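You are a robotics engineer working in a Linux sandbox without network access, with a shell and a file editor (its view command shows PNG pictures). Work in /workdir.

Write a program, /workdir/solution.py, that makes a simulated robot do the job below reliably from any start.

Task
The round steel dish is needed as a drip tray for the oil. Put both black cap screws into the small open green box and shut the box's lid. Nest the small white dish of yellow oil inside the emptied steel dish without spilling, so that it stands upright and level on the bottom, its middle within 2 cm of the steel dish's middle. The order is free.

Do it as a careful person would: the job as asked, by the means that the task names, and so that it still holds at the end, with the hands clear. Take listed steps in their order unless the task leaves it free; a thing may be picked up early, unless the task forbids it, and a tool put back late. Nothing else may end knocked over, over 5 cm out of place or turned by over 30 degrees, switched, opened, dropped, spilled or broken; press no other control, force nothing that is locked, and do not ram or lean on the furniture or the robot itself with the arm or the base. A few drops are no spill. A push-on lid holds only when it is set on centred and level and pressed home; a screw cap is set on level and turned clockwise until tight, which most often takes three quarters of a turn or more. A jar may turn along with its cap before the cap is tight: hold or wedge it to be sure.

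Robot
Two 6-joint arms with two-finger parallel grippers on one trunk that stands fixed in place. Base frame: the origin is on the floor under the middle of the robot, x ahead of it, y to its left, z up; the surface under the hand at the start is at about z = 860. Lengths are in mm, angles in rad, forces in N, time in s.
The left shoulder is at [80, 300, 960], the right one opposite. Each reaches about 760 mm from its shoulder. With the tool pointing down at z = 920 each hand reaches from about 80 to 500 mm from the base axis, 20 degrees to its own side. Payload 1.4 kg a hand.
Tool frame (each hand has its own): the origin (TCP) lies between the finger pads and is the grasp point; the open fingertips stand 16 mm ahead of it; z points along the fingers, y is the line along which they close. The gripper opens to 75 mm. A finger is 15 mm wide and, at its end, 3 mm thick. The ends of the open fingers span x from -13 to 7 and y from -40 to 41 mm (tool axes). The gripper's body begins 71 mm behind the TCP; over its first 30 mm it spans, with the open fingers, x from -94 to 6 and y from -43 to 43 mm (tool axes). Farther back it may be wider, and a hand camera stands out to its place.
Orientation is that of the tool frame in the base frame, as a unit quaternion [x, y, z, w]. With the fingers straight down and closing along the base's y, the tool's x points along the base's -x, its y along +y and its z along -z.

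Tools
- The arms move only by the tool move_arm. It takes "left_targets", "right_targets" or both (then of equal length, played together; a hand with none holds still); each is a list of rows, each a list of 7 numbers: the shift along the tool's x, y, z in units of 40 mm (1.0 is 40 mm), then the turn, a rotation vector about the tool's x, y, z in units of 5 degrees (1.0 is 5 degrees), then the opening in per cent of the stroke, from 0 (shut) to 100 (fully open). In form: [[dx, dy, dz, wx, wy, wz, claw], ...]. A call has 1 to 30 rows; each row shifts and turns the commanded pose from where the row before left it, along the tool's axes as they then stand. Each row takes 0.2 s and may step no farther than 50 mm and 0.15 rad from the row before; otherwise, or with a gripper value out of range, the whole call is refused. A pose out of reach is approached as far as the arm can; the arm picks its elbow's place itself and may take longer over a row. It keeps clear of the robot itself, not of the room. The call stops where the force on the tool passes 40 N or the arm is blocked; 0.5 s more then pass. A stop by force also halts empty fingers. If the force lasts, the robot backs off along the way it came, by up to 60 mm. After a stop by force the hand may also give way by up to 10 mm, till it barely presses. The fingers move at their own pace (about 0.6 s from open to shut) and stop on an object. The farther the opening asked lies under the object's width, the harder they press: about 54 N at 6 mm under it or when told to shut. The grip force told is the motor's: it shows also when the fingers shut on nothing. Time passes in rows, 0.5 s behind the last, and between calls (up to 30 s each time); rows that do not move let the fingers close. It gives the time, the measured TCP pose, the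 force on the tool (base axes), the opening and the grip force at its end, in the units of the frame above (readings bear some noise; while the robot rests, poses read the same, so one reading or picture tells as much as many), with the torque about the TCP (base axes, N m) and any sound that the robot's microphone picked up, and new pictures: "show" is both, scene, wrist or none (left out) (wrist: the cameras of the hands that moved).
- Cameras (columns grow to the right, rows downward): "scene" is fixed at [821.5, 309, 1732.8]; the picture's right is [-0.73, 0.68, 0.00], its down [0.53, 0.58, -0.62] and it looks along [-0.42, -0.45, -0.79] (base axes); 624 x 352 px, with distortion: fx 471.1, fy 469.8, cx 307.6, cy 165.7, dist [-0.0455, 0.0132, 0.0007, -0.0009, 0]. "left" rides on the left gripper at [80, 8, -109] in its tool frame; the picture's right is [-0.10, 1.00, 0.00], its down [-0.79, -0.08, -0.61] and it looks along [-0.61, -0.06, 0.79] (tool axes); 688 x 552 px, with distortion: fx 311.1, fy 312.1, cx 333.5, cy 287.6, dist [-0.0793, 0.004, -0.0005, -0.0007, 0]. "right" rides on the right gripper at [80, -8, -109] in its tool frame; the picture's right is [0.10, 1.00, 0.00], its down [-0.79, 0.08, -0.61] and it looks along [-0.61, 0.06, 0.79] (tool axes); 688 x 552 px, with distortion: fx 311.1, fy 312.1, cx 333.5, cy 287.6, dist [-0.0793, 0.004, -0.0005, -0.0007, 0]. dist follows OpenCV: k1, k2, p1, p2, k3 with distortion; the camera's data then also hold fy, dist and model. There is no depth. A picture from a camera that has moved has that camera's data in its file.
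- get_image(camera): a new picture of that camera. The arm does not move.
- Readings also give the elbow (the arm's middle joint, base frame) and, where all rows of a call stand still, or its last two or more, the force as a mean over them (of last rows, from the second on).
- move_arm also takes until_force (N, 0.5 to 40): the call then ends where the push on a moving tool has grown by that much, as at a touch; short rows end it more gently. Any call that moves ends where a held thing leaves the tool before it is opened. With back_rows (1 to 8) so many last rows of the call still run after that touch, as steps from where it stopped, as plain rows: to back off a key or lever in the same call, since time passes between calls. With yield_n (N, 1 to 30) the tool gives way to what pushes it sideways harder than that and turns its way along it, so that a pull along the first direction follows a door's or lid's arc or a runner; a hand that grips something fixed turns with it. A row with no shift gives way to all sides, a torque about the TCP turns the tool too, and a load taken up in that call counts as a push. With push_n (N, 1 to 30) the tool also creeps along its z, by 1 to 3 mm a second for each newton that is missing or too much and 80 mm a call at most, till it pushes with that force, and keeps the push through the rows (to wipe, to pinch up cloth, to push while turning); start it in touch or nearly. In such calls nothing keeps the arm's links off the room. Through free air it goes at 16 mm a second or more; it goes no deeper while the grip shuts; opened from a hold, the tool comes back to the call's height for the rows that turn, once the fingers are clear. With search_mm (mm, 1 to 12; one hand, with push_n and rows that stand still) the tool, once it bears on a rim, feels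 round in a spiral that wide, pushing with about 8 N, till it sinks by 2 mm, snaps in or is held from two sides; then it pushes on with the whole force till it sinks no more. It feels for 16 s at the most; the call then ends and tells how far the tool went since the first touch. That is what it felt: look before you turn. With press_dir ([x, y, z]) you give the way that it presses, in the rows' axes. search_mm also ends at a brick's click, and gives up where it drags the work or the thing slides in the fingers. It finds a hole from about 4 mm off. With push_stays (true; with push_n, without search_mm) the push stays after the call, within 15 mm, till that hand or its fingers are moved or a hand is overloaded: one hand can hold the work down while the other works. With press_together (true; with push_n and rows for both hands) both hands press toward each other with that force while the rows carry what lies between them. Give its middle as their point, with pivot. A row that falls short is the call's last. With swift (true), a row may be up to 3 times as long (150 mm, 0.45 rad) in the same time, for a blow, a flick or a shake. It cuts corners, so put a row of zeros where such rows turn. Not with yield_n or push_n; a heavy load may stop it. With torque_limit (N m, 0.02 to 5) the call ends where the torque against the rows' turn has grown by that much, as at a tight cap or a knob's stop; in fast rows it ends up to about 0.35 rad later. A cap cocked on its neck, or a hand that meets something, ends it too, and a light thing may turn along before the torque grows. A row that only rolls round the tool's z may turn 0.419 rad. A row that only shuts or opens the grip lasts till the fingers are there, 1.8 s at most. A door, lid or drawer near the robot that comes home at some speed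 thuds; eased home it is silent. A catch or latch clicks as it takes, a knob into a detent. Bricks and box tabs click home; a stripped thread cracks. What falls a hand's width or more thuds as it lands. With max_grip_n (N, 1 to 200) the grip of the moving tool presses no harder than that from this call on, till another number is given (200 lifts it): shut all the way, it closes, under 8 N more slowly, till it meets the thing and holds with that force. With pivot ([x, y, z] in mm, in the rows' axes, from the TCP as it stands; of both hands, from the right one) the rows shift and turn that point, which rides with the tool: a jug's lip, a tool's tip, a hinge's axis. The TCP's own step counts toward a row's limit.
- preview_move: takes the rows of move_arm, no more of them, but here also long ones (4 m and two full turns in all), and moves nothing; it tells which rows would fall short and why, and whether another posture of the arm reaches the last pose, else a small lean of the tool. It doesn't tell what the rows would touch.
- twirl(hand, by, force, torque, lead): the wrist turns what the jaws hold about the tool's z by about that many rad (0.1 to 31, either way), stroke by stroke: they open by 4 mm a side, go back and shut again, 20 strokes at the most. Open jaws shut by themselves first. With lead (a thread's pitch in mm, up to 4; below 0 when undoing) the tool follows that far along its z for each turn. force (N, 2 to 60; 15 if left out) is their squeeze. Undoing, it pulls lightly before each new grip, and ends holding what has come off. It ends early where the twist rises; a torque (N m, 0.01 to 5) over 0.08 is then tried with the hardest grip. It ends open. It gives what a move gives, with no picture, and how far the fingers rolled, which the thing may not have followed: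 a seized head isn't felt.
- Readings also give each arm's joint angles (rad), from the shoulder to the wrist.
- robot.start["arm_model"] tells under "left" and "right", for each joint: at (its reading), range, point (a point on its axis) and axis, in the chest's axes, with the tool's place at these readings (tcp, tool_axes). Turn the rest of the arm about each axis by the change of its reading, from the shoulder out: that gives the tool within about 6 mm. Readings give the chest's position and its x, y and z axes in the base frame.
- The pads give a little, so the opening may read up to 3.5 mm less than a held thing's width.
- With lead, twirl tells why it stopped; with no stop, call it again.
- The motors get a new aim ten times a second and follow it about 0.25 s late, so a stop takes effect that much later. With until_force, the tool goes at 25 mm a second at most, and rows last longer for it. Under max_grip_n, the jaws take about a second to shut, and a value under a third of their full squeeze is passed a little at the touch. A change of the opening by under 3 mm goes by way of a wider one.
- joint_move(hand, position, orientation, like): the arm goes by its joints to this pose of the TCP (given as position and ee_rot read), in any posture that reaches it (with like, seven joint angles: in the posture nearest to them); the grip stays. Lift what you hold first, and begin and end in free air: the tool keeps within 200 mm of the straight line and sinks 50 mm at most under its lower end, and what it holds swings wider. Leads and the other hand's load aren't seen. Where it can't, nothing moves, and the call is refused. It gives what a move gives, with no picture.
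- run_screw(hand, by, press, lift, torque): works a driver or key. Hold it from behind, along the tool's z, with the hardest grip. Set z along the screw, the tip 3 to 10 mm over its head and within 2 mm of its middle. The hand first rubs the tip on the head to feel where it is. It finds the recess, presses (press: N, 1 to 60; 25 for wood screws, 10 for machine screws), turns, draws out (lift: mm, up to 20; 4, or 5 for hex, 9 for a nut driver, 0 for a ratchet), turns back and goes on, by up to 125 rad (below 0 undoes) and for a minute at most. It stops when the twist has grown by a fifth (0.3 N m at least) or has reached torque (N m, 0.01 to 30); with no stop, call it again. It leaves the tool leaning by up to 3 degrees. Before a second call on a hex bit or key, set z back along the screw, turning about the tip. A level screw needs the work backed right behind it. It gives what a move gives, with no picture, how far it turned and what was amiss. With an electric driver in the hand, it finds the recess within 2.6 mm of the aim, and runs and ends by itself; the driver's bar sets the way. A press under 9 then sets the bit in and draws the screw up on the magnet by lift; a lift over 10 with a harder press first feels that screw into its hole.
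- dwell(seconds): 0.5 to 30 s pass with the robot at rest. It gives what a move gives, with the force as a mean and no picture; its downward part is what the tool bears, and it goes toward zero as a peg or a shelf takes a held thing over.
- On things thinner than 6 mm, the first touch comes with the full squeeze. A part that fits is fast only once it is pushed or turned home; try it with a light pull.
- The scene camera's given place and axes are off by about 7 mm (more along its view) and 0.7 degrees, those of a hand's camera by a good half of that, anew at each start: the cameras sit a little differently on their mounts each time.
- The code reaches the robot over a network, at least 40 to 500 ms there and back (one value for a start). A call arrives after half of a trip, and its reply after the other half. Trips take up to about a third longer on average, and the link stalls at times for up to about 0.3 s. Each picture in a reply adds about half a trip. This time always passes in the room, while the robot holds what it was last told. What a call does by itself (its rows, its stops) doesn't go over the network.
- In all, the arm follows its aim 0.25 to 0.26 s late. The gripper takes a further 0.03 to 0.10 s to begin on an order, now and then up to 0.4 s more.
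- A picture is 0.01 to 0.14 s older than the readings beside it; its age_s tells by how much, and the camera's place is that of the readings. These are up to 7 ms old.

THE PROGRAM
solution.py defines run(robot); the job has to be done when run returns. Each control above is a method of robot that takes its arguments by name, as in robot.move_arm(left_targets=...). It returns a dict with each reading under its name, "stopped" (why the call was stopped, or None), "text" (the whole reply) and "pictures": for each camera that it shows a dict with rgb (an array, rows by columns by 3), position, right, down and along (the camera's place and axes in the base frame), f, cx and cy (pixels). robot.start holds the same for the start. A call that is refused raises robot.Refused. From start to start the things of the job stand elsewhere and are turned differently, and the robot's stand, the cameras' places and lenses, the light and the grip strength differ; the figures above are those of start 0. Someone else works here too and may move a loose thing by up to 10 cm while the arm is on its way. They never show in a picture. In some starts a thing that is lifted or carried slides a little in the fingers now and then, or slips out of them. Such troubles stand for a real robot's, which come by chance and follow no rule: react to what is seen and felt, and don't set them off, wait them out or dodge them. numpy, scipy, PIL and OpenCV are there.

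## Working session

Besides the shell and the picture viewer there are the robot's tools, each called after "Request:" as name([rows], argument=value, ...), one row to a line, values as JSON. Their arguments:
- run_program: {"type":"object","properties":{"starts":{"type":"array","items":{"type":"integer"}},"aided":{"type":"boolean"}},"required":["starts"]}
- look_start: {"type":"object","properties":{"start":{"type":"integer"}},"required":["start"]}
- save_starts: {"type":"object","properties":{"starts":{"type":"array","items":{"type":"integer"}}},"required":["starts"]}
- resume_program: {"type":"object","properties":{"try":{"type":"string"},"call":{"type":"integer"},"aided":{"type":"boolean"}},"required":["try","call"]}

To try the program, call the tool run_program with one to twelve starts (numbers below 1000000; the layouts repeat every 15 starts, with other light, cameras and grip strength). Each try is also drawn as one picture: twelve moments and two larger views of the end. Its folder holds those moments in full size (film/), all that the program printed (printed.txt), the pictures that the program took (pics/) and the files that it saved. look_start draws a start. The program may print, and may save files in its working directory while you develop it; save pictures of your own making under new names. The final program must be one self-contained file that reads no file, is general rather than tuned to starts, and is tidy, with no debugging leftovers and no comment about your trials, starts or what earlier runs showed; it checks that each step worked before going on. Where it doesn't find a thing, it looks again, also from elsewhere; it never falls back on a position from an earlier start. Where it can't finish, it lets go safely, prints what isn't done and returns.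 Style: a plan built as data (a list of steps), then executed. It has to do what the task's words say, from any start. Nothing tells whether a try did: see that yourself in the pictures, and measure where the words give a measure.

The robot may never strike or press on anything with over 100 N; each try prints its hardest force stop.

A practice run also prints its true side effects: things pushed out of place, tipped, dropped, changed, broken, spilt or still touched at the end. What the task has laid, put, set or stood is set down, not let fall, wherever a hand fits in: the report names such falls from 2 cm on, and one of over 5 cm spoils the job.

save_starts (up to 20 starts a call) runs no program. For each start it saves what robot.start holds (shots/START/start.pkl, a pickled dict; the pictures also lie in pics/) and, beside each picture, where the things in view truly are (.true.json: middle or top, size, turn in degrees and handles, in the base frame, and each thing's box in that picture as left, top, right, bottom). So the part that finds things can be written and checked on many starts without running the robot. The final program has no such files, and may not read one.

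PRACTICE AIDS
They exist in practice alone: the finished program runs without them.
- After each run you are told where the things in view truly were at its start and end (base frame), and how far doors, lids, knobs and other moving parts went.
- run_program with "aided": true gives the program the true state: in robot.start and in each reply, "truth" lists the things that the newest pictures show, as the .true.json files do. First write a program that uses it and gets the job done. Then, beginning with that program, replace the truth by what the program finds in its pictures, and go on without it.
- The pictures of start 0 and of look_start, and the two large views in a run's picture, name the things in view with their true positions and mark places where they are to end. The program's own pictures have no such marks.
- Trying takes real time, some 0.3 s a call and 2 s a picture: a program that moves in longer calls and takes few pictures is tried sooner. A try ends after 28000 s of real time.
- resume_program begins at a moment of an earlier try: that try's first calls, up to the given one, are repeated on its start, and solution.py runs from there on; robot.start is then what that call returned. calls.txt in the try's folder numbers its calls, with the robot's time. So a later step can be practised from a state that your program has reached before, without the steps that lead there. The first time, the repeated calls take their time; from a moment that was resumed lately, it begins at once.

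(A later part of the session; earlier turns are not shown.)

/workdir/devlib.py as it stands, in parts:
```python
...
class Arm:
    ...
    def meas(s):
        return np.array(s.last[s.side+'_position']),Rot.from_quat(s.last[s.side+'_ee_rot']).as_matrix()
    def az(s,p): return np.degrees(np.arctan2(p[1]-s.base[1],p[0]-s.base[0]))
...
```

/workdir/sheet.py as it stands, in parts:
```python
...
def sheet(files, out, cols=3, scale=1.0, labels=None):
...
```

```bash
cd /workdir; cat > src/a_head.py <<'E'
"""Screws from the steel dish into the green box, lid shut, the bowl of oil nested in the steel dish.

The arms' readings are off by millimetres and degrees, so every thing is found by fitting its shape to a
hand camera's picture just before it is touched. Such a fit also tells the hand's level: how far it truly
leans about x and y, and how much higher it truly is, than it reads.
"""
from collections import namedtuple

import cv2
import numpy as np
from scipy.ndimage import gaussian_filter1d
from scipy.spatial.transform import Rotation

# Shapes, in mm. Heights are over the bench; circles are given as radius and height.
BENCH = 860.0
UP = np.array([0.0, 0.0, 1.0])
STEEL_FLOOR = 14.0
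STEEL_RIM, STEEL_MOUTH, STEEL_FLOOR_EDGE = (75.0, 41.0), (72.5, 42.0), (63.9, 11.6)
BOWL_WALL = ((42.6, 29.0), (38.8, 15.0), (31.0, 6.0), (22.0, 0.0))
BOWL_RIM, BOWL_MOUTH, OIL_EDGE = (41.3, 29.5), (40.2, 29.5), (37.5, 21.4)
SCREW_HEAD, SCREW_SHANK, SCREW_LENGTH = 12.0, 6.2, 31.7
BOX_HALF, BOX_DEPTH, BOX_HEIGHT, BOX_WALL = 28.0, 28.0, 54.0, 1.0
LID_LENGTH, FLAP_AT, FLAP_DEPTH, FLAP_HALF = 56.0, 53.0, 11.0, 25.0
# Cross-sections of a finger: tool z, least and greatest tool x, thickness.
FINGER = np.array([[16.0, -6.0, 6.0, 2.8], [-10.0, -26.0, 6.8, 6.8], [-62.0, -54.0, 8.0, 22.5]])

Fit = namedtuple("Fit", "state match count")


def turn(vector):
    return Rotation.from_rotvec(vector).as_matrix()


def heading(angle):
    return np.array([np.cos(angle), np.sin(angle), 0.0])


def unit(vector):
    return vector / np.linalg.norm(vector)


def at(place, height):
    """The point so high over a place on the bench."""
    return np.array([place[0], place[1], BENCH + height])


def apart(one, other):
    return np.hypot(one[0] - other[0], one[1] - other[1])


def ring(radius, height, count=72):
    angle = np.arange(count) * 2 * np.pi / count
    return np.c_[radius * np.cos(angle), radius * np.sin(angle), np.full(count, height)]


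def block(xs, ys, zs):
    return np.array([[x, y, z] for x in xs for y in ys for z in zs], float)

E
cat > src/b_view.py <<'E'

# ---------------------------------------------------------------- shapes
# A shape turns a thing's numbers into convex parts, (corner points, paint), from the back to the front.

def finger_parts(width):
    parts = []
    for side in (-1, 1):
        cuts = [block((x0, x1), (side * width / 2, side * (width / 2 + thick)), (z,))
                for z, x0, x1, thick in FINGER]
        parts += [np.vstack(pair) for pair in zip(cuts, cuts[1:])]
    return parts


def seen_through(mouth, disc, eye):
    """The outline of as much of a disc as shows from the eye through the round mouth above it."""
    points = ring(*disc)
    through = points + (eye - points) * (mouth[1] - disc[1]) / max(eye[2] - disc[1], mouth[1] - disc[1] + 3)
    out = np.hypot(through[:, 0], through[:, 1]) / mouth[0]
    points[out > 1] = np.c_[through[:, :2] / out[:, None], np.full(len(out), mouth[1])][out > 1]
    return points


def steel_shape(place, eye):
    foot = at(place, 0)
    return [(ring(*STEEL_RIM) + foot, "wall"), (seen_through(STEEL_MOUTH, STEEL_FLOOR_EDGE, eye - foot) + foot, "shine")]


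def bowl_body(place, eye):
    foot = at(place, 0)
    return [(np.vstack([ring(*circle, 24) for circle in BOWL_WALL]) + foot, "glaze"),
            (seen_through(BOWL_MOUTH, OIL_EDGE, eye - foot) + foot, "oil")]


def bowl_shape(place, eye):
    foot = at(place, 0)
    return [(ring(*BOWL_RIM) + foot, "rim"), (seen_through(BOWL_MOUTH, OIL_EDGE, eye - foot) + foot, "oil")]


def screw_parts(foot, axis):
    """A screw by the middle of its head's face and the direction of its shank."""
    side = unit(np.cross(axis, [0.6, 0.7, 0.39]))
    axes = np.array([side, np.cross(axis, side), axis])
    head = np.vstack([ring(SCREW_HEAD, 0, 24), ring(SCREW_HEAD, 1, 24), ring(SCREW_SHANK, 7, 24)])
    shank = np.vstack([ring(SCREW_SHANK, 6, 24), ring(SCREW_SHANK, SCREW_LENGTH - 0.5, 24)])
    return [(points @ axes + foot, "black") for points in (head, shank)]


def resting_screw(numbers, floor):
    """Foot and axis of a screw that stands on its head (x, y) or lies (x, y, heading) on a floor."""
    if len(numbers) == 2:
        return at(numbers, floor), UP
    axis = unit(heading(numbers[2]) - 0.18 * UP)
    return at(numbers, floor + SCREW_HEAD) - 10 * heading(numbers[2]), axis


def box_frames(box):
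    """Frames of the box (x along the hinge, y away from it) and of its lid (y from the hinge to the flap)."""
    foot, axes = at(box, 0), turn(box[2] * UP)
    return foot, axes, foot + axes @ [0, -BOX_DEPTH, BOX_HEIGHT + 0.5], axes @ turn([box[3], 0, 0])


def box_shape(box, eye):
    foot, axes, hinge, lid_axes = box_frames(box)
    across, along = np.array([-BOX_HALF, BOX_HALF]), np.array([-BOX_DEPTH, BOX_DEPTH])
    inset = np.array([BOX_WALL, -BOX_WALL])
    body = [(block(across, along, (0, BOX_HEIGHT)) @ axes.T + foot, "green"),
            (block(across + inset, along + inset, (BOX_HEIGHT,)) @ axes.T + foot, "card")]
    lid, label, flap = (points @ lid_axes.T + hinge for points in (
        block(across, (0, LID_LENGTH), (-0.5, 0.5)),
        block(across + 3 * inset, (3, LID_LENGTH - 3), (0.5,)),
        block((-FLAP_HALF, FLAP_HALF), (FLAP_AT,), (0, -FLAP_DEPTH))))
    if (eye - hinge) @ lid_axes[:, 2] < 0:
        return body + [(lid, "card"), (flap, "green")]
    top = [(lid, "green"), (label, "label")]
    return body + [(flap, "green")] + top if box[3] > 0.2 else body + top


# ---------------------------------------------------------------- pictures

class View:
    """A picture, freed of distortion and colour cast, with the camera that took it.

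    A state is the camera's level followed by a shape's numbers, of which the first two are its place."""
    BORDER = 40

    def __init__(self, picture):
        rgb = picture["rgb"]
        lens = np.array([[picture["f"], 0, picture["cx"]],
                         [0, picture.get("fy", picture["f"]), picture["cy"]], [0, 0, 1.0]])
        self.lens = lens + [[0, 0, self.BORDER], [0, 0, self.BORDER], [0, 0, 0]]
        size = (rgb.shape[1] + 2 * self.BORDER, rgb.shape[0] + 2 * self.BORDER)
        maps = cv2.initUndistortRectifyMap(lens, np.array(picture.get("dist", np.zeros(5)), float),
                                           None, self.lens, size, cv2.CV_32FC1)
        self.clear = cv2.remap(np.ones(rgb.shape[:2], np.uint8), *maps, cv2.INTER_NEAREST) > 0
        pixels = rgb[::4, ::4].reshape(-1, 3).astype(float)
        light = pixels.sum(1)
        bright = pixels[(light >= np.percentile(light, 70)) & (light <= np.percentile(light, 92))]
        self.rgb = cv2.remap(rgb.astype(np.float32), *maps, cv2.INTER_CUBIC, borderMode=cv2.BORDER_REPLICATE)
        self.rgb /= np.maximum(np.median(bright, 0), 1).astype(np.float32)
        self.eye = self.pivot = np.array(picture["position"], float)
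        self.axes = Rotation.from_matrix(np.array([picture[k] for k in ("right", "down", "along")]).T).as_matrix()
        self.close, self.level, self.level_spread = False, np.zeros(3), np.array([0.003, 0.003, 2.0])
        self.sort_paints()

    def sort_paints(self):
        """A paint's shade drops at its outline; its cover tells, from -1 to 1, whether a pixel has that paint."""
        red, green, blue = cv2.split(cv2.GaussianBlur(self.rgb, (0, 0), 0.6))
        grey = self.grey = (red + green + blue) / 3
        yellow = cv2.GaussianBlur((red + green) / 2 - blue, (0, 0), 0.6)
        self.shade = {"wall": -grey, "shine": grey, "black": -np.minimum(grey, 0.7), "oil": -blue,
                      "rim": red + 2 * np.clip(yellow, -0.02, 0.05),
                      "green": 3 * (green - red) - 0.5 * grey, "card": 2 * (red - green) - grey}
        red, green, blue = np.log(np.maximum(cv2.split(cv2.GaussianBlur(self.rgb, (0, 0), 0.9)), 0) + 0.06)
        tests = {"green": [(green - red - 0.10) / 0.06, (green - blue) / 0.04],
                 "card": [(red - green - 0.08) / 0.06, (red - blue - 0.14) / 0.08, (0.75 - grey) / 0.1],
                 "oil": [(green - blue - 0.10) / 0.06, (0.06 + 0.15 * (green - blue) - (red - green)) / 0.04,
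                         (red - green + 0.08) / 0.04, (grey - 0.3) / 0.1],
                 "glaze": [(yellow - 0.03) / 0.02, (grey - 0.45) / 0.1, (0.12 - green + blue) / 0.04],
                 "wall": [(0.6 - grey) / 0.1, (grey - 0.18) / 0.08],
                 "rust": [(red - blue - 0.10) / 0.06, (0.55 - red + blue) / 0.1, (red - green - 0.04) / 0.03,
                          (grey - 0.25) / 0.1],
                 "black": [(0.30 - grey) / 0.06, (0.16 - abs(red - blue)) / 0.06, (0.16 - abs(red - green)) / 0.06]}
        self.cover = {paint: np.clip(np.min(values, 0), -1, 1).astype(np.float32) for paint, values in tests.items()}

    def camera(self, level=None):
        """The camera's place and axes, put right by a level."""
        level = self.level if level is None else level
        lean = turn([level[0], level[1], 0])
        return self.pivot + lean @ (self.eye - self.pivot) + level[2] * UP, lean @ self.axes

    def project(self, points, level=None):
        eye, axes = self.camera(level)
        rays = (points - eye) @ axes @ self.lens.T
        return rays[..., :2] / np.maximum(rays[..., 2:], 15.0)

    def locate(self, pixel, height):
        """Where the ray through a pixel meets a height over the bench."""
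        eye, axes = self.camera()
        ray = axes @ np.linalg.solve(self.lens, [*pixel, 1.0])
        return eye + ray * (BENCH + height - eye[2]) / min(ray[2], -0.02)

    def sample(self, image, pixels):
        spots = np.ascontiguousarray(pixels, np.float32).reshape(-1, pixels.shape[-2], 2)
        smooth = image.dtype == np.float32
        values = cv2.remap(image if smooth else image.astype(np.uint8), spots, None,
                           cv2.INTER_LINEAR if smooth else cv2.INTER_NEAREST)
        return values.reshape(pixels.shape[:-1])

    def hide(self, parts, margin=4):
        mask = np.zeros(self.clear.shape, np.uint8)
        for points in parts:
            fill(mask, self.project(points), 1)
        self.clear = self.clear & (cv2.dilate(mask, np.ones((2 * margin + 1,) * 2, np.uint8)) == 0)

    def blobs(self, paint, height, least, most):
        """Places of the patches of a paint whose areas, in square mm, lie between two bounds; largest first."""
        mask = ((self.cover[paint] > 0) & self.clear).astype(np.uint8)
        _, _, stats, middles = cv2.connectedComponentsWithStats(mask)
        found = []
        for area, middle in zip(stats[1:, cv2.CC_STAT_AREA], middles[1:]):
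            if area > 8:
                place = self.locate(middle, height)
                size = area * (np.linalg.norm(place - self.eye) / self.lens[0, 0]) ** 2
                if least < size < most and in_workspace(place):
                    found.append((size, place[:2]))
        return [place for _, place in sorted(found, key=lambda item: -item[0])]

    def overlap(self, shape, state):
        """The summed cover of the pixels under a shape's parts, each for its own paint, and their number."""
        parts = shape(state[3:], self.camera(state)[0])
        outlines = [self.project(points, state) for points, _ in parts]
        corners = np.vstack(outlines)
        low = np.clip(corners.min(0), 0, np.array(self.clear.shape[::-1]) - 1).astype(int)
        high = np.clip(corners.max(0) + 2, low + 1, self.clear.shape[::-1]).astype(int)
        window = np.s_[low[1]:high[1], low[0]:high[0]]
        canvas = np.zeros(self.clear[window].shape, np.uint8)
        paints = list({paint for _, paint in parts} & set(self.cover))
        for outline, (_, paint) in zip(outlines, parts):
            fill(canvas, outline - low, paints.index(paint) + 1 if paint in paints else 0)
        canvas *= self.clear[window]
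        chosen = [self.cover[paint][window][canvas == index] for index, paint in enumerate(paints, 1)]
        return sum(c.sum() for c in chosen), sum(c.size for c in chosen)

    def moves(self, state):
        """Steps in a state: across the line of sight and, for a camera of doubtful level, along it and round it."""
        middle = at(state[3:], 25)
        ray = unit(middle - self.eye)
        side = unit(np.cross(ray, UP))
        ahead = np.cross(UP, side)
        if self.level_spread[2] < 3:
            steps = [np.r_[0, 0, 0, 8 * way[:2]] for way in (side, ahead)]
        else:
            steps = [np.r_[0, 0, -shift[2], shift[:2]] for shift in (8 * side, 8 * np.cross(ray, side), 12 * ray)]
            for lean in (0.06 * side, 0.06 * ahead) if self.level_spread[0] > 0.02 else ():
                swing = np.cross(lean, middle - self.pivot)
                steps.append(np.r_[lean[:2], -swing[2], swing[:2]])
        return [np.r_[step, np.zeros(len(state) - 5)] for step in steps]

    def plausible(self, state):
        return np.all(abs(state[:3] - self.level) < 3 * self.level_spread)

    def climb(self, shape, state, steps=(), rounds=3):
        """Moves a shape, in ever smaller steps, till it covers its paints best; steps are for its further numbers."""
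        moves = self.moves(state)[:5 if rounds > 3 else 3]
        moves += [np.r_[np.zeros(5), row] for row in np.diag(steps) if row.any()]
        best = self.overlap(shape, state)[0]
        for scale in 0.5 ** np.arange(rounds):
            for _ in range(8):
                before = best
                for move in moves:
                    for trial in (state + scale * move, state - scale * move):
                        value = self.overlap(shape, trial)[0] if self.plausible(trial) else best
                        if value > best:
                            best, state = value, trial
                            break
                if best == before:
                    break
        return best, state

    def outline(self, parts, level):
        """Visible spots on the parts' outlines: the corners between which they lie, where, normals and paints."""
        outlines = [self.project(points, level) for points, _ in parts]
        canvas = np.zeros(self.clear.shape, np.uint8)
        for index, outline in enumerate(outlines, 1):
            fill(canvas, outline, index)
        paints = np.array([""] + [paint for _, paint in parts])
        corners, found, first = np.vstack(outlines), [], 0
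        for index, outline in enumerate(outlines, 1):
            a = cv2.convexHull(outline.astype(np.float32), returnPoints=False)[:, 0] + first
            b, first = np.roll(a, -1), first + len(outline)
            ends = np.r_[0, np.cumsum(np.linalg.norm(corners[b] - corners[a], axis=1))]
            if paints[index] not in self.shade or ends[-1] < 8:
                continue
            run = np.arange(1, ends[-1], np.clip(ends[-1] / 120, 2.5, 50))
            side = np.searchsorted(ends, run) - 1
            share = (run - ends[side]) / np.diff(ends)[side]
            a, b = a[side], b[side]
            step = corners[b] - corners[a]
            spot, normal = corners[a] + share[:, None] * step, step[:, ::-1] * [1, -1] / np.diff(ends)[side, None]
            inner, outer = self.sample(canvas, spot - 1.5 * normal), self.sample(canvas, spot + 2.5 * normal)
            seen = (inner <= index) & (outer < index) & (paints[outer] != paints[index])
            seen &= self.sample(self.clear, spot) > 0
            found.append([v[seen] for v in (a, b, share, normal, np.full(len(a), paints[index]))])
        return [np.concatenate(column) for column in zip(*found)] if found else [[]] * 5

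    def gaps(self, spots, normal, paints, reach):
        """How far from each spot, along its normal, the picture has the edge, and how sure that is."""
        blur, offsets = max(reach / 4, 0.5), np.arange(-1.5 * reach - 3, 1.5 * reach + 3.1, 0.5)
        lines = spots[:, None] + offsets[:, None] * normal[:, None]
        profile = np.zeros(lines.shape[:2])
        for paint in set(paints):
            for slide in (-1, 0, 1):
                beside = lines + slide * normal[:, None, ::-1] * [1, -1]
                profile[paints == paint] += self.sample(self.shade[paint], beside[paints == paint]) / 3
        drop = -5 * np.hypot(blur, 1.1) * gaussian_filter1d(profile, 2 * blur, order=1, mode="nearest")
        drop[paints == "rim"] = -24 * gaussian_filter1d(profile[paints == "rim"], 2.4, order=2, mode="nearest")
        peak = np.zeros_like(drop)
        peak[:, 1:-1] = drop[:, 1:-1] * (drop[:, 1:-1] >= np.maximum(drop[:, :-2], drop[:, 2:]))
        peak *= self.sample(self.clear, lines) * (abs(offsets) <= reach + 0.5)
        best = np.argmax(np.minimum(peak, 0.2 + 0.2 * peak) * np.exp(-0.7 * (offsets / reach) ** 2), 1)
        best, rows = np.clip(best, 1, len(offsets) - 2), np.arange(len(spots))
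        before, top, after = (drop[rows, best + k] for k in (-1, 0, 1))
        fine = 0.25 * np.clip((after - before) / np.maximum(2 * top - before - after, 1e-6), -1, 1)
        return offsets[best] + fine, np.clip(peak[rows, best] / 0.08, 0, 1) ** 2

    def fit(self, shape, state, spread, reaches):
        """Moves a shape, and the camera's level, till its outline lies on the picture's edges."""
        prior, sigma = np.r_[self.level, state[3:]], np.r_[self.level_spread, spread]
        for reach in reaches:
            eye = self.camera(state)[0]
            a, b, share, normal, paints = self.outline(shape(state[3:], eye), state)
            if len(a) < 12:
                return Fit(state, 0.0, len(a))

            def spots(numbers):
                corners = self.project(np.vstack([points for points, _ in shape(numbers[3:], eye)]), numbers)
                return corners[a] + share[:, None] * (corners[b] - corners[a])

            here = spots(state)
            gap, trust = self.gaps(here, normal, paints, reach)
            steps = np.diag(np.minimum(sigma, 1.0) * 1e-3)
            slope = np.array([((spots(state + s) - here) * normal).sum(1) / s.sum() for s in steps]).T
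            slope[abs(slope * sigma) > 1e4] = 0
            change = np.zeros(len(state))
            for scale in (reach, reach / 2, reach / 3, reach / 3):
                weight = trust / (1 + ((gap - slope @ change) / scale) ** 2) ** 2 / (1.5 + scale) ** 2
                change = np.linalg.solve(slope.T @ (slope * weight[:, None]) + np.diag(sigma ** -2.0),
                                         slope.T @ (weight * gap) + (prior - state) / sigma ** 2)
            state = state + change
        return Fit(state, np.mean(trust * (abs(gap - slope @ change) < 1.2)) * self.plausible(state), len(a))

    def best_fit(self, shape, starts, spread, enough=0.9):
        """The best of the fits from some states and, while that matches poorly, from states around it."""
        def worth(fit):
            return fit.match ** 2 * fit.count

        reaches = (8, 6, 4, 3, 2, 2) if self.close else (3, 2, 2)
        best = max((self.fit(shape, start, spread, reaches) for start in starts), key=worth)
        for _ in range(3 if self.close else 0):
            before = best
            for move in self.moves(best.state)[::-1]:
                for way in (0.6, -0.6):
                    if 0.25 < best.match < enough:
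                        best = max(best, self.fit(shape, best.state + way * move, spread, reaches[1:]), key=worth)
            if worth(best) < 1.1 * worth(before):
                break
        return best


def in_workspace(place):
    return (place[..., 0] > 250) & (np.hypot(place[..., 0] - 60, abs(place[..., 1]) - 300) < 790)


def fill(canvas, outline, value):
    hull = cv2.convexHull(np.clip(outline, -4000, 4000).astype(np.float32))
    cv2.fillConvexPoly(canvas, np.round(hull * 16).astype(np.int32), int(value), shift=4)

E
cat > src/c_find.py <<'E'

# ---------------------------------------------------------------- finding the things
# Each finder gives the best fit of its thing, near a place if that is given, or None.

def find_steel(view, near=None):
    """The steel dish shows as a dark arc of wall between the bright bench and its own rusty floor."""
    light = np.log(np.maximum(cv2.GaussianBlur(view.grey, (0, 0), 1.0), 0) + 0.1)
    rust = cv2.GaussianBlur((view.cover["rust"] > 0).astype(np.float32), (0, 0), 1.5)

    def likeness(places, level):
        feet = np.c_[places, np.full(len(places), BENCH)][:, None]
        away = feet - view.eye
        far = (ring(1, 0, 32) * away).sum(-1) > -0.1 * np.linalg.norm(away[..., :2], axis=-1)
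        spots = [view.project(feet + ring(*circle, 32), level)
                 for circle in ((84, 41), (70, 27), (52, 12), (34, 12), (16, 12))]
        bench, wall, floor = (view.sample(light, spot) for spot in spots[:3])
        far &= (view.sample(view.clear, spots[0]) > 0) & (view.sample(view.clear, spots[1]) > 0)
        arc = np.clip((bench - wall) / 0.4, -0.5, 1) + 0.5 * np.clip((floor - wall) / 0.25, -1, 1) - (wall < -1.3)
        stains = view.sample(rust, np.concatenate(spots[3:], 1)).mean(1)
        return (arc * far).sum(1) / (far.sum(1) + 3) / 1.3 * np.clip(stains / 0.12, 0.6, 1)

    span = np.arange(-780, 781, 6.0)
    grid = np.stack(np.meshgrid(span + 600, span), -1).reshape(-1, 2)
    grid = grid[in_workspace(grid) & (True if near is None else apart(grid.T, near) < 170)]
    if not len(grid):
        return None
    score = likeness(grid, view.level)
    starts = [np.r_[view.level, grid[np.argmax(score)]]]
    if view.close:
        starts += [np.r_[view.level, near[:2]]] if near is not None else []
        starts += [view.climb(steel_shape, start, rounds=4)[1] for start in starts]
    fit = view.best_fit(steel_shape, starts, [30, 30], 0.8)
    sure = fit.match > 0.55 if view.close else fit.match > 0.25 and likeness(fit.state[None, 3:], fit.state)[0] > 0.6
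    return fit if sure and fit.count > 50 else None


def find_bowl(view, near=None):
    seeds = [seed for seed in view.blobs("oil", OIL_EDGE[1], 150, 9000) if near is None or apart(seed, near) < 170]
    rough = [view.climb(bowl_body, np.r_[view.level, seed], rounds=4) for seed in seeds[:4]]
    fits = [view.best_fit(bowl_shape, [state], [30, 30], 0.85) for score, state in rough if score > 0]
    for fit in sorted(fits, key=lambda fit: -fit.match):
        paint, area = view.overlap(bowl_body, fit.state)
        if fit.match > (0.6 if view.close else 0.35) and fit.count > 30 and paint > 0.1 * area:
            return fit
    return None


def find_box(view, near=None, angles=(2.1,)):
    """The box's numbers are its place, its turn and its lid's angle; the lid is sought near each of the angles."""
    seeds = []
    for seed in view.blobs("green", BOX_HEIGHT / 2, 250, 14000):
        if (near is None or apart(seed, near) < 190) and all(apart(seed, other) > 70 for other in seeds):
            seeds.append(seed)

    def search(guesses):
        rough = sorted((view.climb(box_shape, np.r_[view.level, guess], [0.2, 0], 2) for guess in guesses),
                       key=lambda item: -item[0])
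        starts = [view.climb(box_shape, state, [0.15, 0.2], 4)[1] for _, state in rough[:4]]
        fit = view.best_fit(box_shape, starts, [30, 30, 0.3, 0.3], 0.8)
        paint, area = view.overlap(box_shape, fit.state)
        sound = fit.match > 0.5 and fit.count > 25 and paint > 0.25 * area and -0.2 < fit.state[6] < 2.8
        return fit if sound else None

    fits = []
    if near is not None:
        fits.append(search([[*place, near[2], angle] for place in [near[:2]] + seeds[:1] for angle in angles]))
    if seeds and not any(fit and fit.match > 0.75 for fit in fits):
        fits.append(search([[*seed, yaw, angle] for seed in seeds[:3]
                            for yaw in np.arange(12) * np.pi / 6 for angle in angles]))
    return max(filter(None, fits), key=lambda fit: fit.match, default=None)


def find_screws(view, floor, wanted):
    """Fits of the screws that rest on a floor, at places for which wanted is true."""
    def shape(numbers, eye):
        return screw_parts(*resting_screw(numbers, floor))

    found, clear = [], view.clear
    for seed in [seed for seed in view.blobs("black", floor + 12, 90, 2200) if wanted(seed)][:5]:
        for _ in range(2):
            stands = [view.climb(shape, np.r_[view.level, seed])[1]]
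            lies = [view.climb(shape, np.r_[view.level, seed, yaw], [0.4]) for yaw in np.arange(6) * np.pi / 3]
            lies = [state for _, state in sorted(lies, key=lambda item: -item[0])[:2]]
            fits = [view.best_fit(shape, starts, [15, 15, 0.5][:len(starts[0]) - 3], 0.75) for starts in (stands, lies)]
            scores = [(fit.match * view.overlap(shape, fit.state)[0], fit) for fit in fits]
            fit = max(scores, key=lambda item: item[0])[1]
            paint, area = view.overlap(shape, fit.state)
            if fit.match < 0.5 or fit.count < 14 or paint < 0.2 * area or not wanted(fit.state[3:]):
                break
            found.append(fit)
            view.hide([points for points, _ in shape(fit.state[3:], None)], 2)
    view.clear = clear
    return found

E
cat > dv.py <<'E'
import glob,pickle,json,sys,time
for f in sorted(glob.glob('/workdir/src/[a-y]*.py')): exec(compile(open(f).read(),f,'exec'),globals())
from sheet import sheet
np.set_printoptions(suppress=True,precision=2,linewidth=200,legacy='1.25')
exec(open('/workdir/drawlib.py').read())
def toolpose(r,side): return np.array(r[side+'_position']),Rotation.from_quat(r[side+'_ee_rot']).as_matrix()
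def calib(r,side):
    v=View(r['pictures'][side]); p,R=toolpose(r,side); w=r[side+'_grip_width']
    v.eye=v.pivot=R.T@(v.eye-p); v.axes=R.T@v.axes; v.level_spread=np.array([1e-5,1e-5,1e-5]); v.clear[417:]=False
    f=v.fit(lambda x,eye:[((P-eye)@turn(x[3:6]).T+eye+x[:3],'black') for P in finger_parts(w)],np.zeros(9),[4,4,4,.004,.004,.004],(20,14,10,8,5,3,2))
    x=f.state[3:]
    T=turn(x[3:6]).T
    return v.eye-T@x[:3],T@v.axes,f.match
def wview(r,side,mount):
    v=View(r['pictures'][side]); p,R=toolpose(r,side); w=r[side+'_grip_width']
    v.eye=p+R@mount[0]; v.axes=R@mount[1]; v.pivot=p; v.level_spread=np.array([.05,.05,8.]); v.close=True
    v.hide([P@R.T+p for P in finger_parts(w)+[block((-94,10),(-w/2-25,w/2+25),(-62,-90)),block((-94,10),(-50,50),(-65,-100))]])
    return v
def truths(r):
    T={}
    for t in r['truth']:
        if 'centre' in t: T.setdefault(t['name'],[]).append(t)
    return T
def truebox(T):
    b=T['cap screw box'][0]; l=T['cap screw box lid'][0]
    return np.array([*b['centre'][:2],np.radians(b['yaw']),np.radians(l['now'])])
E
cat > drawlib.py <<'E'
def draw(v,items=(),s=1,crop=None,text=None):
    """items: (shape,state) pairs"""
    im=np.clip(np.maximum(v.rgb[...,::-1],0)**0.8*210,0,255).astype(np.uint8)
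    im[~v.clear]=im[~v.clear]//4*3
    im=cv2.resize(im,None,fx=s,fy=s,interpolation=cv2.INTER_CUBIC)
    us=[]
    for shape,state in items:
        for P,paint in shape(state[3:],v.camera(state)[0]):
            u=(v.project(P,state)+.5)*s-.5; us.append(u)
            cv2.polylines(im,[np.round(cv2.convexHull(np.clip(u,-5000,5000).astype(np.float32))*16).astype(np.int32)],True,(255,0,255),1,cv2.LINE_AA,4)
    if crop and us:
        u=np.clip(np.vstack(us),0,im.shape[1::-1]); c=(u.min(0)+u.max(0))/2; h=int(max(u.max(0)-u.min(0))*1.15+30)
        im=cv2.resize(cv2.getRectSubPix(im,(h,h),(float(c[0]),float(c[1]))),(crop,crop),interpolation=cv2.INTER_AREA)
    elif crop: im=cv2.resize(im,(crop,crop),interpolation=cv2.INTER_AREA)
    if text: cv2.putText(im,text,(4,14),0,.45,(0,0,255),1,cv2.LINE_AA)
    return im
E
cat > t5.py <<'E'
from dv import *
for i in range(20):
    s=pickle.load(open(f'shots/{i}/start.pkl','rb')); T=truths({'truth':json.load(open(f'shots/{i}/pics/000_scene.true.json'))['things']})
    out=[]
    for f,x0 in((find_steel,T['steel parts dish'][0]['centre'][:2]),(find_bowl,T['dish of linseed oil'][0]['centre'][:2]),(find_box,truebox(T))):
        v=View(s['pictures']['scene']); t=time.time(); x=f(v)
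        if x is None: out.append('NONE'); continue
        e=x.state[3:]-x0; e[2:]=(np.degrees(e[2:])+180)%360-180
        out.append(f'{e.round(0)} {x.match:.2f}')
    print(i,*out,sep=' | ')
E
cat > t7.py <<'E'
from dv import *
D=pickle.load(open('fits.pkl','rb')); rng=np.random.default_rng(0)
ims=[];last=None
for st,tag,side,r,M,x0,l0,T in D:
    v=wview(r,side,M); k=tag.split()[0]
    f,shape,x0={'box':(find_box,box_shape,truebox(T)),'dish':(find_steel,steel_shape,T['steel parts dish'][0]['centre'][:2]),'oil':(find_bowl,bowl_shape,T['dish of linseed oil'][0]['centre'][:2])}[k]
    near=np.array(x0,float); near[:2]+=rng.normal(0,30,2); t=time.time()
    x=f(v,near)
    if (st,side)!=last: print('\n',st,side,end=': '); last=(st,side)
    print(k,'NONE' if x is None else '%.1f,%.1f,%.0f|%.0f,%.0f|%.2f'%(*np.degrees(x.state[:2]),x.state[2],*(x.state[3:5]-x0[:2]),x.match),end='  ')
    if x is None or x.match<.75: ims.append(draw(v,[(shape,x.state)] if x else [],2,300,f'{st} {tag} {side}'))
sheet(ims[:24],'pics/a.png',6,1)
E
python t5.py; time python t7.py
```

```text
0 | [  2. -10.] 0.92 | [  2. -10.] 1.00 | [ 2. -9. -1. -5.] 0.99
1 | [-3. 11.] 0.94 | [ 0. 11.] 0.98 | [-6. 15. -2. -0.] 0.97
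2 | [ 9. 19.] 0.90 | [ 6. 17.] 1.00 | [ 7. 20.  0.  1.] 0.94
3 | [-8. -7.] 0.77 | [-9.  0.] 0.97 | [ -3. -10.   0.   2.] 0.97
4 | [ 5. -3.] 0.90 | [ 2. -0.] 0.90 | [ 3. -3. -1.  1.] 0.95
5 | [ 4. -1.] 0.90 | [ 8. -5.] 0.72 | [ 6. -4. -1.  1.] 1.00
6 | [19. -3.] 0.83 | [24. -5.] 0.98 | [15. -3. -1.  1.] 0.97
7 | [-4. -9.] 0.81 | [-6. -9.] 0.94 | [ 0. -1.  1. -1.] 1.00
8 | [-4.  3.] 0.44 | [ -9. -10.] 0.99 | [-4. -0.  2. 20.] 0.87
9 | [ -9. -14.] 0.90 | [ -7. -15.] 0.60 | [-11. -14.  -1.   0.] 0.96
10 | [-11.  -8.] 0.75 | [-12.  -3.] 0.92 | [-11. -14.   0.   3.] 0.96
11 | [ -4. -12.] 0.96 | [ -1. -11.] 1.00 | [ -6. -16.  -0.   3.] 1.00
12 | [-5.  1.] 0.88 | [-5.  3.] 0.94 | [-6. -0.  1.  1.] 1.00
13 | [ 4. 13.] 1.00 | [ 6. 16.] 1.00 | [ 4. 11. -1.  1.] 0.96
14 | [-2.  4.] 0.84 | [-5.  3.] 0.98 | [-5.  8.  1. -3.] 0.99
15 | [10. -5.] 0.82 | [ 9. -8.] 0.98 | [ 3. -9.  1. 20.] 0.85
16 | [-6. -2.] 0.91 | [-5. -2.] 1.00 | [-5.  0. -1. -0.] 0.99
17 | [-12.   7.] 0.83 | [-14.   8.] 1.00 | [-8.  5.  0.  2.] 0.99
18 | [-14.   7.] 0.77 | [-19.  17.] 1.00 | [-11.   0.   0.   3.] 0.98
19 | [6. 3.] 0.89 | [8. 5.] 0.97 | [ 7.  3. -0. -1.] 0.99

 1 right: box -2.8,2.6,-2|4,2|0.91  box -2.5,3.2,-3|5,1|0.82  dish -4.5,3.0,-3|3,5|0.79  dish -4.2,2.3,-11|3,7|0.91  dish -4.4,2.8,-7|3,2|0.79  
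 1 left: oil -1.5,-0.4,1|3,-2|1.00  oil -1.5,-0.6,1|3,-2|0.97  dish -0.9,-0.2,2|4,-1|0.94  dish -1.5,-0.4,4|4,0|0.90  oil -1.4,-0.1,5|2,-1|1.00  
 2 right: box -1.4,-6.7,21|-2,-1|0.85  box -1.4,-4.2,11|7,-1|0.82  dish 0.3,-2.9,10|6,-8|0.78  dish 0.5,-3.5,9|8,-5|0.94  dish 0.2,-3.3,11|7,-6|0.77  
 2 left: oil 0.0,-1.1,1|2,2|0.98  oil 0.1,-1.0,1|2,1|0.93  dish 0.4,-0.5,1|0,1|1.00  dish 1.4,-1.0,-0|6,2|0.87  oil 0.4,-0.1,2|6,1|0.98  
 3 right: box 0.5,-1.9,3|3,1|0.89  box 1.0,-1.7,3|4,2|0.91  dish 0.1,0.0,5|2,-3|0.80  dish 0.3,-0.5,2|3,2|0.99  dish 0.6,-0.7,2|3,1|0.80  
 3 left: oil 2.4,2.6,-3|-0,-6|1.00  oil 2.6,2.7,-3|-0,-6|0.98  dish 4.8,0.8,-8|-2,-11|0.99  dish 4.4,1.8,-10|2,-5|0.92  oil 2.3,3.9,-6|2,1|0.98  
 4 right: box 0.1,1.8,-8|4,3|0.96  box -0.0,1.5,-9|3,3|0.95  dish -1.9,2.8,-3|1,4|0.78  dish NONE  dish NONE  
 4 left: oil -3.7,-4.8,11|6,8|1.00  oil -3.8,-4.8,10|6,9|0.97  dish NONE  dish -3.2,-4.0,12|13,7|0.86  oil -2.8,-4.6,15|6,5|0.99  
 5 right: box 2.0,1.4,0|4,1|0.99  box 2.1,1.9,-1|3,4|0.92  dish -0.3,3.3,-1|1,3|0.79  dish -0.4,2.6,-6|-0,9|0.81  dish -0.4,3.2,-5|1,7|0.72  
 5 left: oil -0.1,0.8,1|0,-3|1.00  oil -0.2,0.9,-0|1,-3|0.97  dish 0.4,0.3,0|2,-2|0.96  dish 1.3,0.2,-2|3,-0|0.85  oil 1.6,0.8,-1|2,-0|0.96  
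 6 right: box -0.6,-2.8,5|6,2|0.86  box -0.5,-2.4,8|6,3|0.75  dish -0.6,-2.0,6|1,-4|0.81  dish -0.5,-2.8,7|2,-3|0.99  dish -0.4,-2.9,5|3,-4|0.85  
 6 left: oil 2.1,2.2,-6|1,-10|1.00  oil 2.0,2.4,-6|0,-10|0.93  dish 3.1,2.1,-12|-6,-19|0.86  dish NONE  oil 1.1,4.2,-7|2,-6|0.98  
 7 right: box 1.5,-2.5,3|3,2|0.99  box 1.6,-2.4,3|3,2|0.98  dish 1.1,-0.1,4|2,-3|0.81  dish 1.2,-0.6,3|3,0|1.00  dish 1.3,-0.9,2|3,1|0.83  
 7 left: oil 1.3,1.7,-4|-0,-4|1.00  oil 1.3,1.7,-5|-0,-4|0.94  dish 3.1,1.0,-6|-2,-7|0.99  dish 3.5,1.5,-8|3,-5|0.92  oil 1.9,3.0,-5|4,-1|0.95  
 8 right: box -1.7,-2.0,4|4,-1|0.87  box -2.1,-1.5,5|4,-2|0.74  dish -1.6,-1.2,5|1,-5|0.79  dish -1.4,-1.8,2|3,-1|0.97  dish -1.8,-1.2,3|2,-4|0.76  
 8 left: oil -0.3,-0.9,6|2,1|1.00  oil -0.1,-1.4,5|2,1|0.99  dish 0.1,-1.2,5|3,0|0.94  dish 0.1,-2.4,3|5,4|0.85  oil 0.7,-2.7,4|3,2|1.00  
 9 right: box 0.1,3.9,-14|5,-4|0.97  box -0.2,0.0,-9|6,-2|0.95  dish -1.7,4.1,-2|1,3|0.81  dish -1.8,3.6,-7|1,8|0.95  dish -1.3,3.4,-6|4,6|0.80  
 9 left: oil 1.9,2.9,-5|-1,-3|0.99  oil 1.6,2.7,-6|-1,-3|0.94  dish 3.5,1.4,-9|-2,-4|0.97  dish NONE  oil 2.5,2.4,-7|6,-0|0.98  
 12 right: box 2.4,-1.3,1|4,-0|0.90  box 2.3,-1.1,2|4,1|0.99  dish 1.2,-0.3,1|6,2|0.71  dish 0.5,-0.2,0|2,4|0.80  dish 0.3,0.4,1|3,1|0.70  
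 12 left: oil 2.2,3.2,-8|0,1|0.99  oil 1.9,3.5,-8|-1,1|0.93  dish 3.5,2.7,-9|-2,-4|1.00  dish 2.7,3.1,-11|7,-2|0.86  oil 0.1,3.3,-9|7,4|0.97  
real	0m35.193s
user	0m35.564s
sys	0m0.816s
```

View /workdir/pics/a.png

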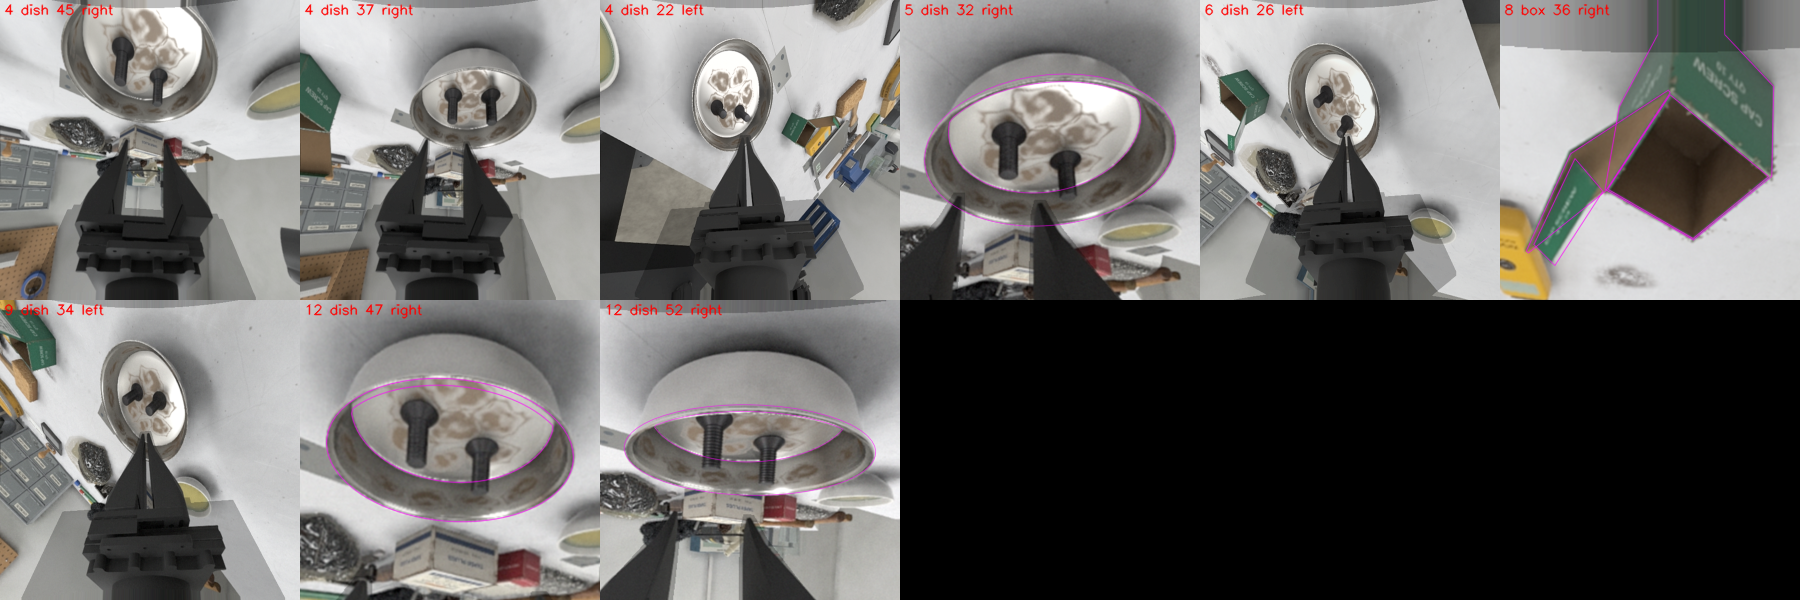

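```bash
cd /workdir; cat > t6.py <<'E'
from dv import *
D=pickle.load(open('fits.pkl','rb')); rng=np.random.default_rng(0)
ims=[]
ob=View.best_fit
def bf(self,shape,starts,*a):
    self.starts=starts; self.res=ob(self,shape,starts,*a); return self.res
View.best_fit=bf
for st,tag,side,r,M,x0,l0,T in D:
    if (st,tag) not in((4,'dish 45'),(4,'dish 37'),(4,'dish 22'),(6,'dish 26'),(9,'dish 34')): continue
    v=wview(r,side,M); near=np.array(T['steel parts dish'][0]['centre'][:2])+rng.normal(0,30,2)
    x=find_steel(v,near)
    for s in [v.starts[0],v.starts[2],v.res.state]: ims.append(draw(v,[(steel_shape,s)],1,220,f'{st} {s[:3]} {v.res.match:.2f}'))
sheet(ims,'pics/a.png',6,1)
E
python t6.py
```

```text
(no output)
```

View /workdir/pics/a.png

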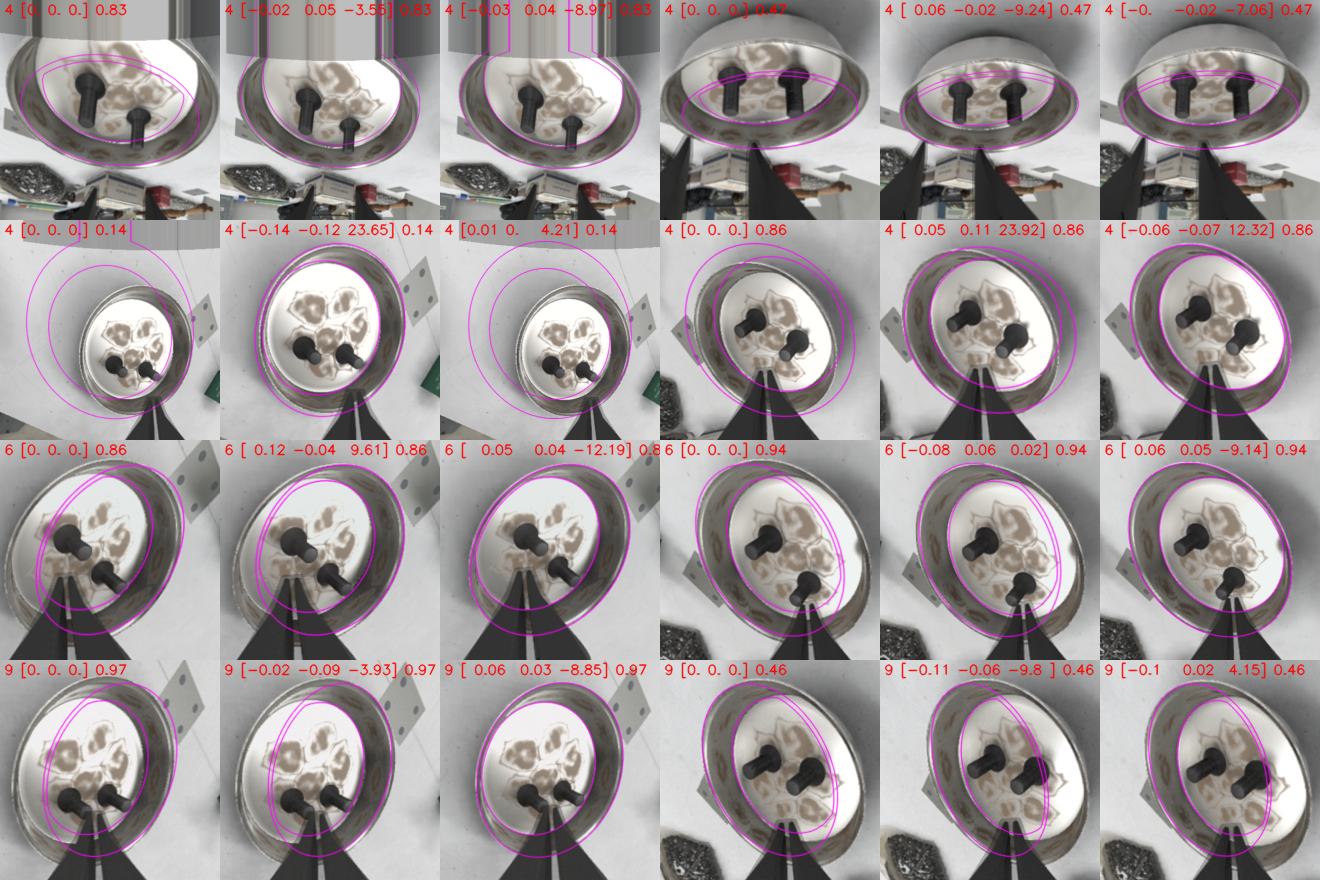

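```bash
cd /workdir; python - <<'E'
s=open('src/c_find.py').read()
a=s.index("    score = likeness(grid, view.level)"); b=s.index("    fit = view.best_fit(steel_shape")
s=s[:a]+'''    starts = [np.r_[view.level, grid[np.argmax(likeness(grid, view.level))]]]
    if view.close:
        middle = at(starts[0][3:], 27)
        ray = middle + 65 * unit((middle - view.eye) * [1, 1, 0]) - view.eye
        starts = [starts[0] + share * np.r_[0, 0, -ray[2], ray[:2]] for share in np.arange(-0.21, 0.22, 0.07)]
        starts += [np.r_[view.level, near[:2]]] if near is not None else []
        starts = [view.fit(steel_shape, start, [30, 30], (18, 14, 10)).state for start in starts]
'''+s[b:]
s=s.replace("fit = view.best_fit(steel_shape, starts, [30, 30], 0.8)","fit = view.best_fit(steel_shape, starts, [30, 30], 0.85)")
open('src/c_find.py','w').write(s)
s=open('src/b_view.py').read()
s=s.replace('''                 "wall": [(0.6 - grey) / 0.1, (grey - 0.18) / 0.08],\n''','')
open('src/b_view.py','w').write(s)
E
time python t7.py | grep -o "dish [^ ]*" | awk '{printf "%s ", $2} NR%5==0{print ""}'
```

```text
-4.5,3.0,-3|3,5|0.79 -4.2,2.3,-11|3,7|0.91 -4.4,2.8,-7|3,2|0.79 -0.9,-0.2,2|3,-1|0.94 -1.5,-0.4,4|4,0|0.90 
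0.3,-2.9,10|6,-8|0.78 0.5,-3.5,9|8,-5|0.95 0.2,-3.3,11|7,-6|0.77 0.4,-0.5,1|0,1|1.00 1.4,-1.0,-0|6,2|0.87 
0.1,0.0,5|2,-3|0.80 0.4,-0.5,2|3,2|0.99 0.6,-0.7,2|3,1|0.80 4.8,0.8,-8|-2,-11|0.99 4.4,1.8,-10|2,-5|0.92 
-1.9,2.8,-3|1,4|0.78 -1.9,2.2,-9|1,8|0.83 -2.0,2.8,-6|1,5|0.73 NONE -3.2,-4.0,12|13,7|0.86 
-0.3,3.3,-1|1,3|0.79 -0.4,2.6,-6|-0,9|0.81 -0.4,3.2,-5|1,7|0.72 0.4,0.3,0|2,-2|0.96 1.3,0.2,-2|3,-0|0.85 
-0.4,-2.9,4|3,-3|0.83 -0.5,-2.8,7|2,-3|0.99 -0.4,-2.9,5|3,-4|0.85 3.1,2.1,-12|-6,-19|0.86 3.5,2.7,-9|-3,-10|0.94 
1.4,-0.8,3|4,-2|0.83 1.2,-0.6,3|3,0|1.00 1.3,-0.9,2|3,1|0.83 3.1,1.0,-6|-2,-7|0.99 3.5,1.5,-8|3,-5|0.92 
-1.6,-1.2,5|1,-5|0.79 -1.4,-1.8,2|3,-1|0.97 -1.8,-1.2,3|2,-4|0.76 0.1,-1.2,5|3,0|0.95 0.1,-2.4,3|5,4|0.85 
-1.4,3.2,-4|4,4|0.82 -1.8,3.6,-7|1,8|0.95 -1.3,3.4,-6|4,6|0.80 3.5,1.4,-9|-2,-4|0.97 3.4,1.3,-11|6,-4|0.83 
1.2,-0.3,1|6,2|0.71 NONE 1.4,-1.0,4|6,3|0.60 3.5,2.7,-9|-2,-4|1.00 2.7,3.1,-11|7,-2|0.86 
real	0m38.896s
user	0m39.355s
sys	0m0.743s
```

```bash
cd /workdir; cat > t10.py <<'E'
from dv import *
D=pickle.load(open('fits.pkl','rb')); rng=np.random.default_rng(0)
ims=[]
for st,tag,side,r,M,x0,l0,T in D:
    if not tag.startswith('dish') or side!='right': continue
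    v=wview(r,side,M); c=np.array(T['steel parts dish'][0]['centre'][:2])
    x=find_steel(v,c+rng.normal(0,30,2))
    if x is None: print(st,'NONE'); continue
    v.level=x.state[:3]; v.level_spread=np.array([.01,.01,2.]); t=time.time()
    S=find_screws(v,STEEL_FLOOR,lambda p:apart(p,x.state[3:])<75)
    tr=[np.array(s['centre'][:2])-c for s in truths(r).get('cap screw',[])]
    print(st,tag,'%.1fs'%(time.time()-t),*['%d %s dz%.1f m%.2f |'%(len(s.state)-3,min((s.state[3:5]-x.state[3:]-q for q in tr),key=np.linalg.norm).round(1),s.state[2]-x.state[2],s.match) for s in S])
    ims.append(draw(v,[(lambda n,e:screw_parts(*resting_screw(n,STEEL_FLOOR)),s.state) for s in S],3,300,f'{st} {tag}'))
sheet(ims[:30],'pics/a.png',6,1)
E
python t10.py
```

```text
1 dish 29 1.5s 2 [ 0.4 -0.3] dz0.4 m1.00 | 2 [0.3 0.2] dz0.3 m0.90 |
1 dish 39 1.3s 2 [ 0.5 -0.4] dz1.5 m1.00 | 2 [17.7 12.7] dz1.3 m1.00 |
1 dish 32 1.3s 2 [0.9 0.5] dz1.1 m1.00 | 2 [0.9 0.1] dz1.0 m1.00 |
2 dish 29 1.3s 2 [ 0.6 -0.1] dz0.2 m0.86 | 2 [-0.3 -0.3] dz0.4 m1.00 |
2 dish 39 0.9s 2 [-0.3 -0.3] dz1.1 m1.00 | 2 [0.1 0.1] dz1.0 m0.95 |
2 dish 32 1.4s 2 [-0.1 -0.1] dz0.5 m0.99 |
3 dish 19 1.0s 2 [ 0.2 -0.3] dz0.5 m0.90 | 2 [0.5 0.3] dz0.3 m0.88 |
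3 dish 30 1.1s 2 [ 0.2 -0.6] dz1.5 m0.96 | 2 [-0.   0.3] dz1.2 m0.92 |
3 dish 22 1.2s 2 [-0.2  0. ] dz0.7 m0.85 | 2 [-0.1 -0.4] dz1.5 m1.00 |
4 dish 33 0.8s 2 [0.7 0.2] dz0.3 m0.82 | 2 [ 0.2 -0.1] dz0.7 m0.98 |
4 dish 45 1.0s 2 [ 0.1 -0.4] dz1.6 m0.97 | 2 [0.2 0.2] dz1.4 m0.99 |
4 dish 37 1.5s 2 [0.9 1.5] dz1.0 m0.95 | 2 [0.9 0.5] dz1.2 m0.98 |
5 dish 29 0.8s 2 [1.1 0.3] dz0.3 m0.84 | 2 [-0.5 -0.2] dz0.5 m1.00 |
5 dish 39 0.9s 2 [-0.6 -0.4] dz1.6 m0.99 | 2 [0.6 0.1] dz1.1 m0.92 |
5 dish 32 1.4s 2 [1.4 0.6] dz0.9 m0.95 | 2 [0.3 0.4] dz1.2 m0.99 |
6 dish 15 0.7s 2 [-1.4 -0.7] dz0.5 m1.00 | 2 [ 0.1 -0.1] dz0.5 m1.00 |
6 dish 25 1.0s 2 [-0.4 -0.4] dz1.4 m1.00 | 2 [0.6 0.4] dz1.4 m1.00 |
6 dish 18 0.8s 2 [ 0.5 -0. ] dz0.9 m0.94 | 2 [-0.8 -0.5] dz1.3 m1.00 |
7 dish 15 0.5s 2 [-0.8 -0.6] dz0.5 m1.00 | 2 [-0.3  0.1] dz0.4 m0.94 |
7 dish 25 0.7s 2 [ 0.2 -0.4] dz1.5 m0.99 | 2 [0.  0.3] dz1.5 m1.00 |
7 dish 18 0.6s 2 [-0.3 -0. ] dz0.5 m0.85 | 2 [ 0.1 -0.4] dz1.6 m1.00 |
8 dish 29 0.9s 2 [ 0.1 -0.2] dz0.6 m0.98 | 2 [0.5 0.2] dz0.3 m0.86 |
8 dish 39 0.9s 2 [ 0.4 -0.4] dz1.8 m0.98 | 2 [0.2 0.3] dz1.5 m0.93 |
8 dish 32 0.8s 2 [0.7 0.4] dz0.9 m0.93 | 2 [0.6 0.2] dz1.1 m0.97 |
9 dish 25 0.8s 2 [-1.4 -0.6] dz0.5 m1.00 | 2 [0. 0.] dz0.4 m0.94 |
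9 dish 35 0.6s 2 [-0.4 -0.4] dz1.4 m1.00 | 2 [10.  7.] dz1.5 m1.00 |
9 dish 28 1.5s 2 [0.4 1. ] dz1.3 m1.00 | 2 [-0.5 -0.3] dz1.5 m1.00 |
12 dish 47 1.3s 2 [-1.5 -0.7] dz0.9 m0.99 | 2 [-0.5 -0.6] dz0.5 m0.90 |
12 NONE
12 dish 52 1.3s 2 [4.9 4.2] dz-0.0 m0.90 | 2 [5.7 3.5] dz0.4 m0.77 |
```

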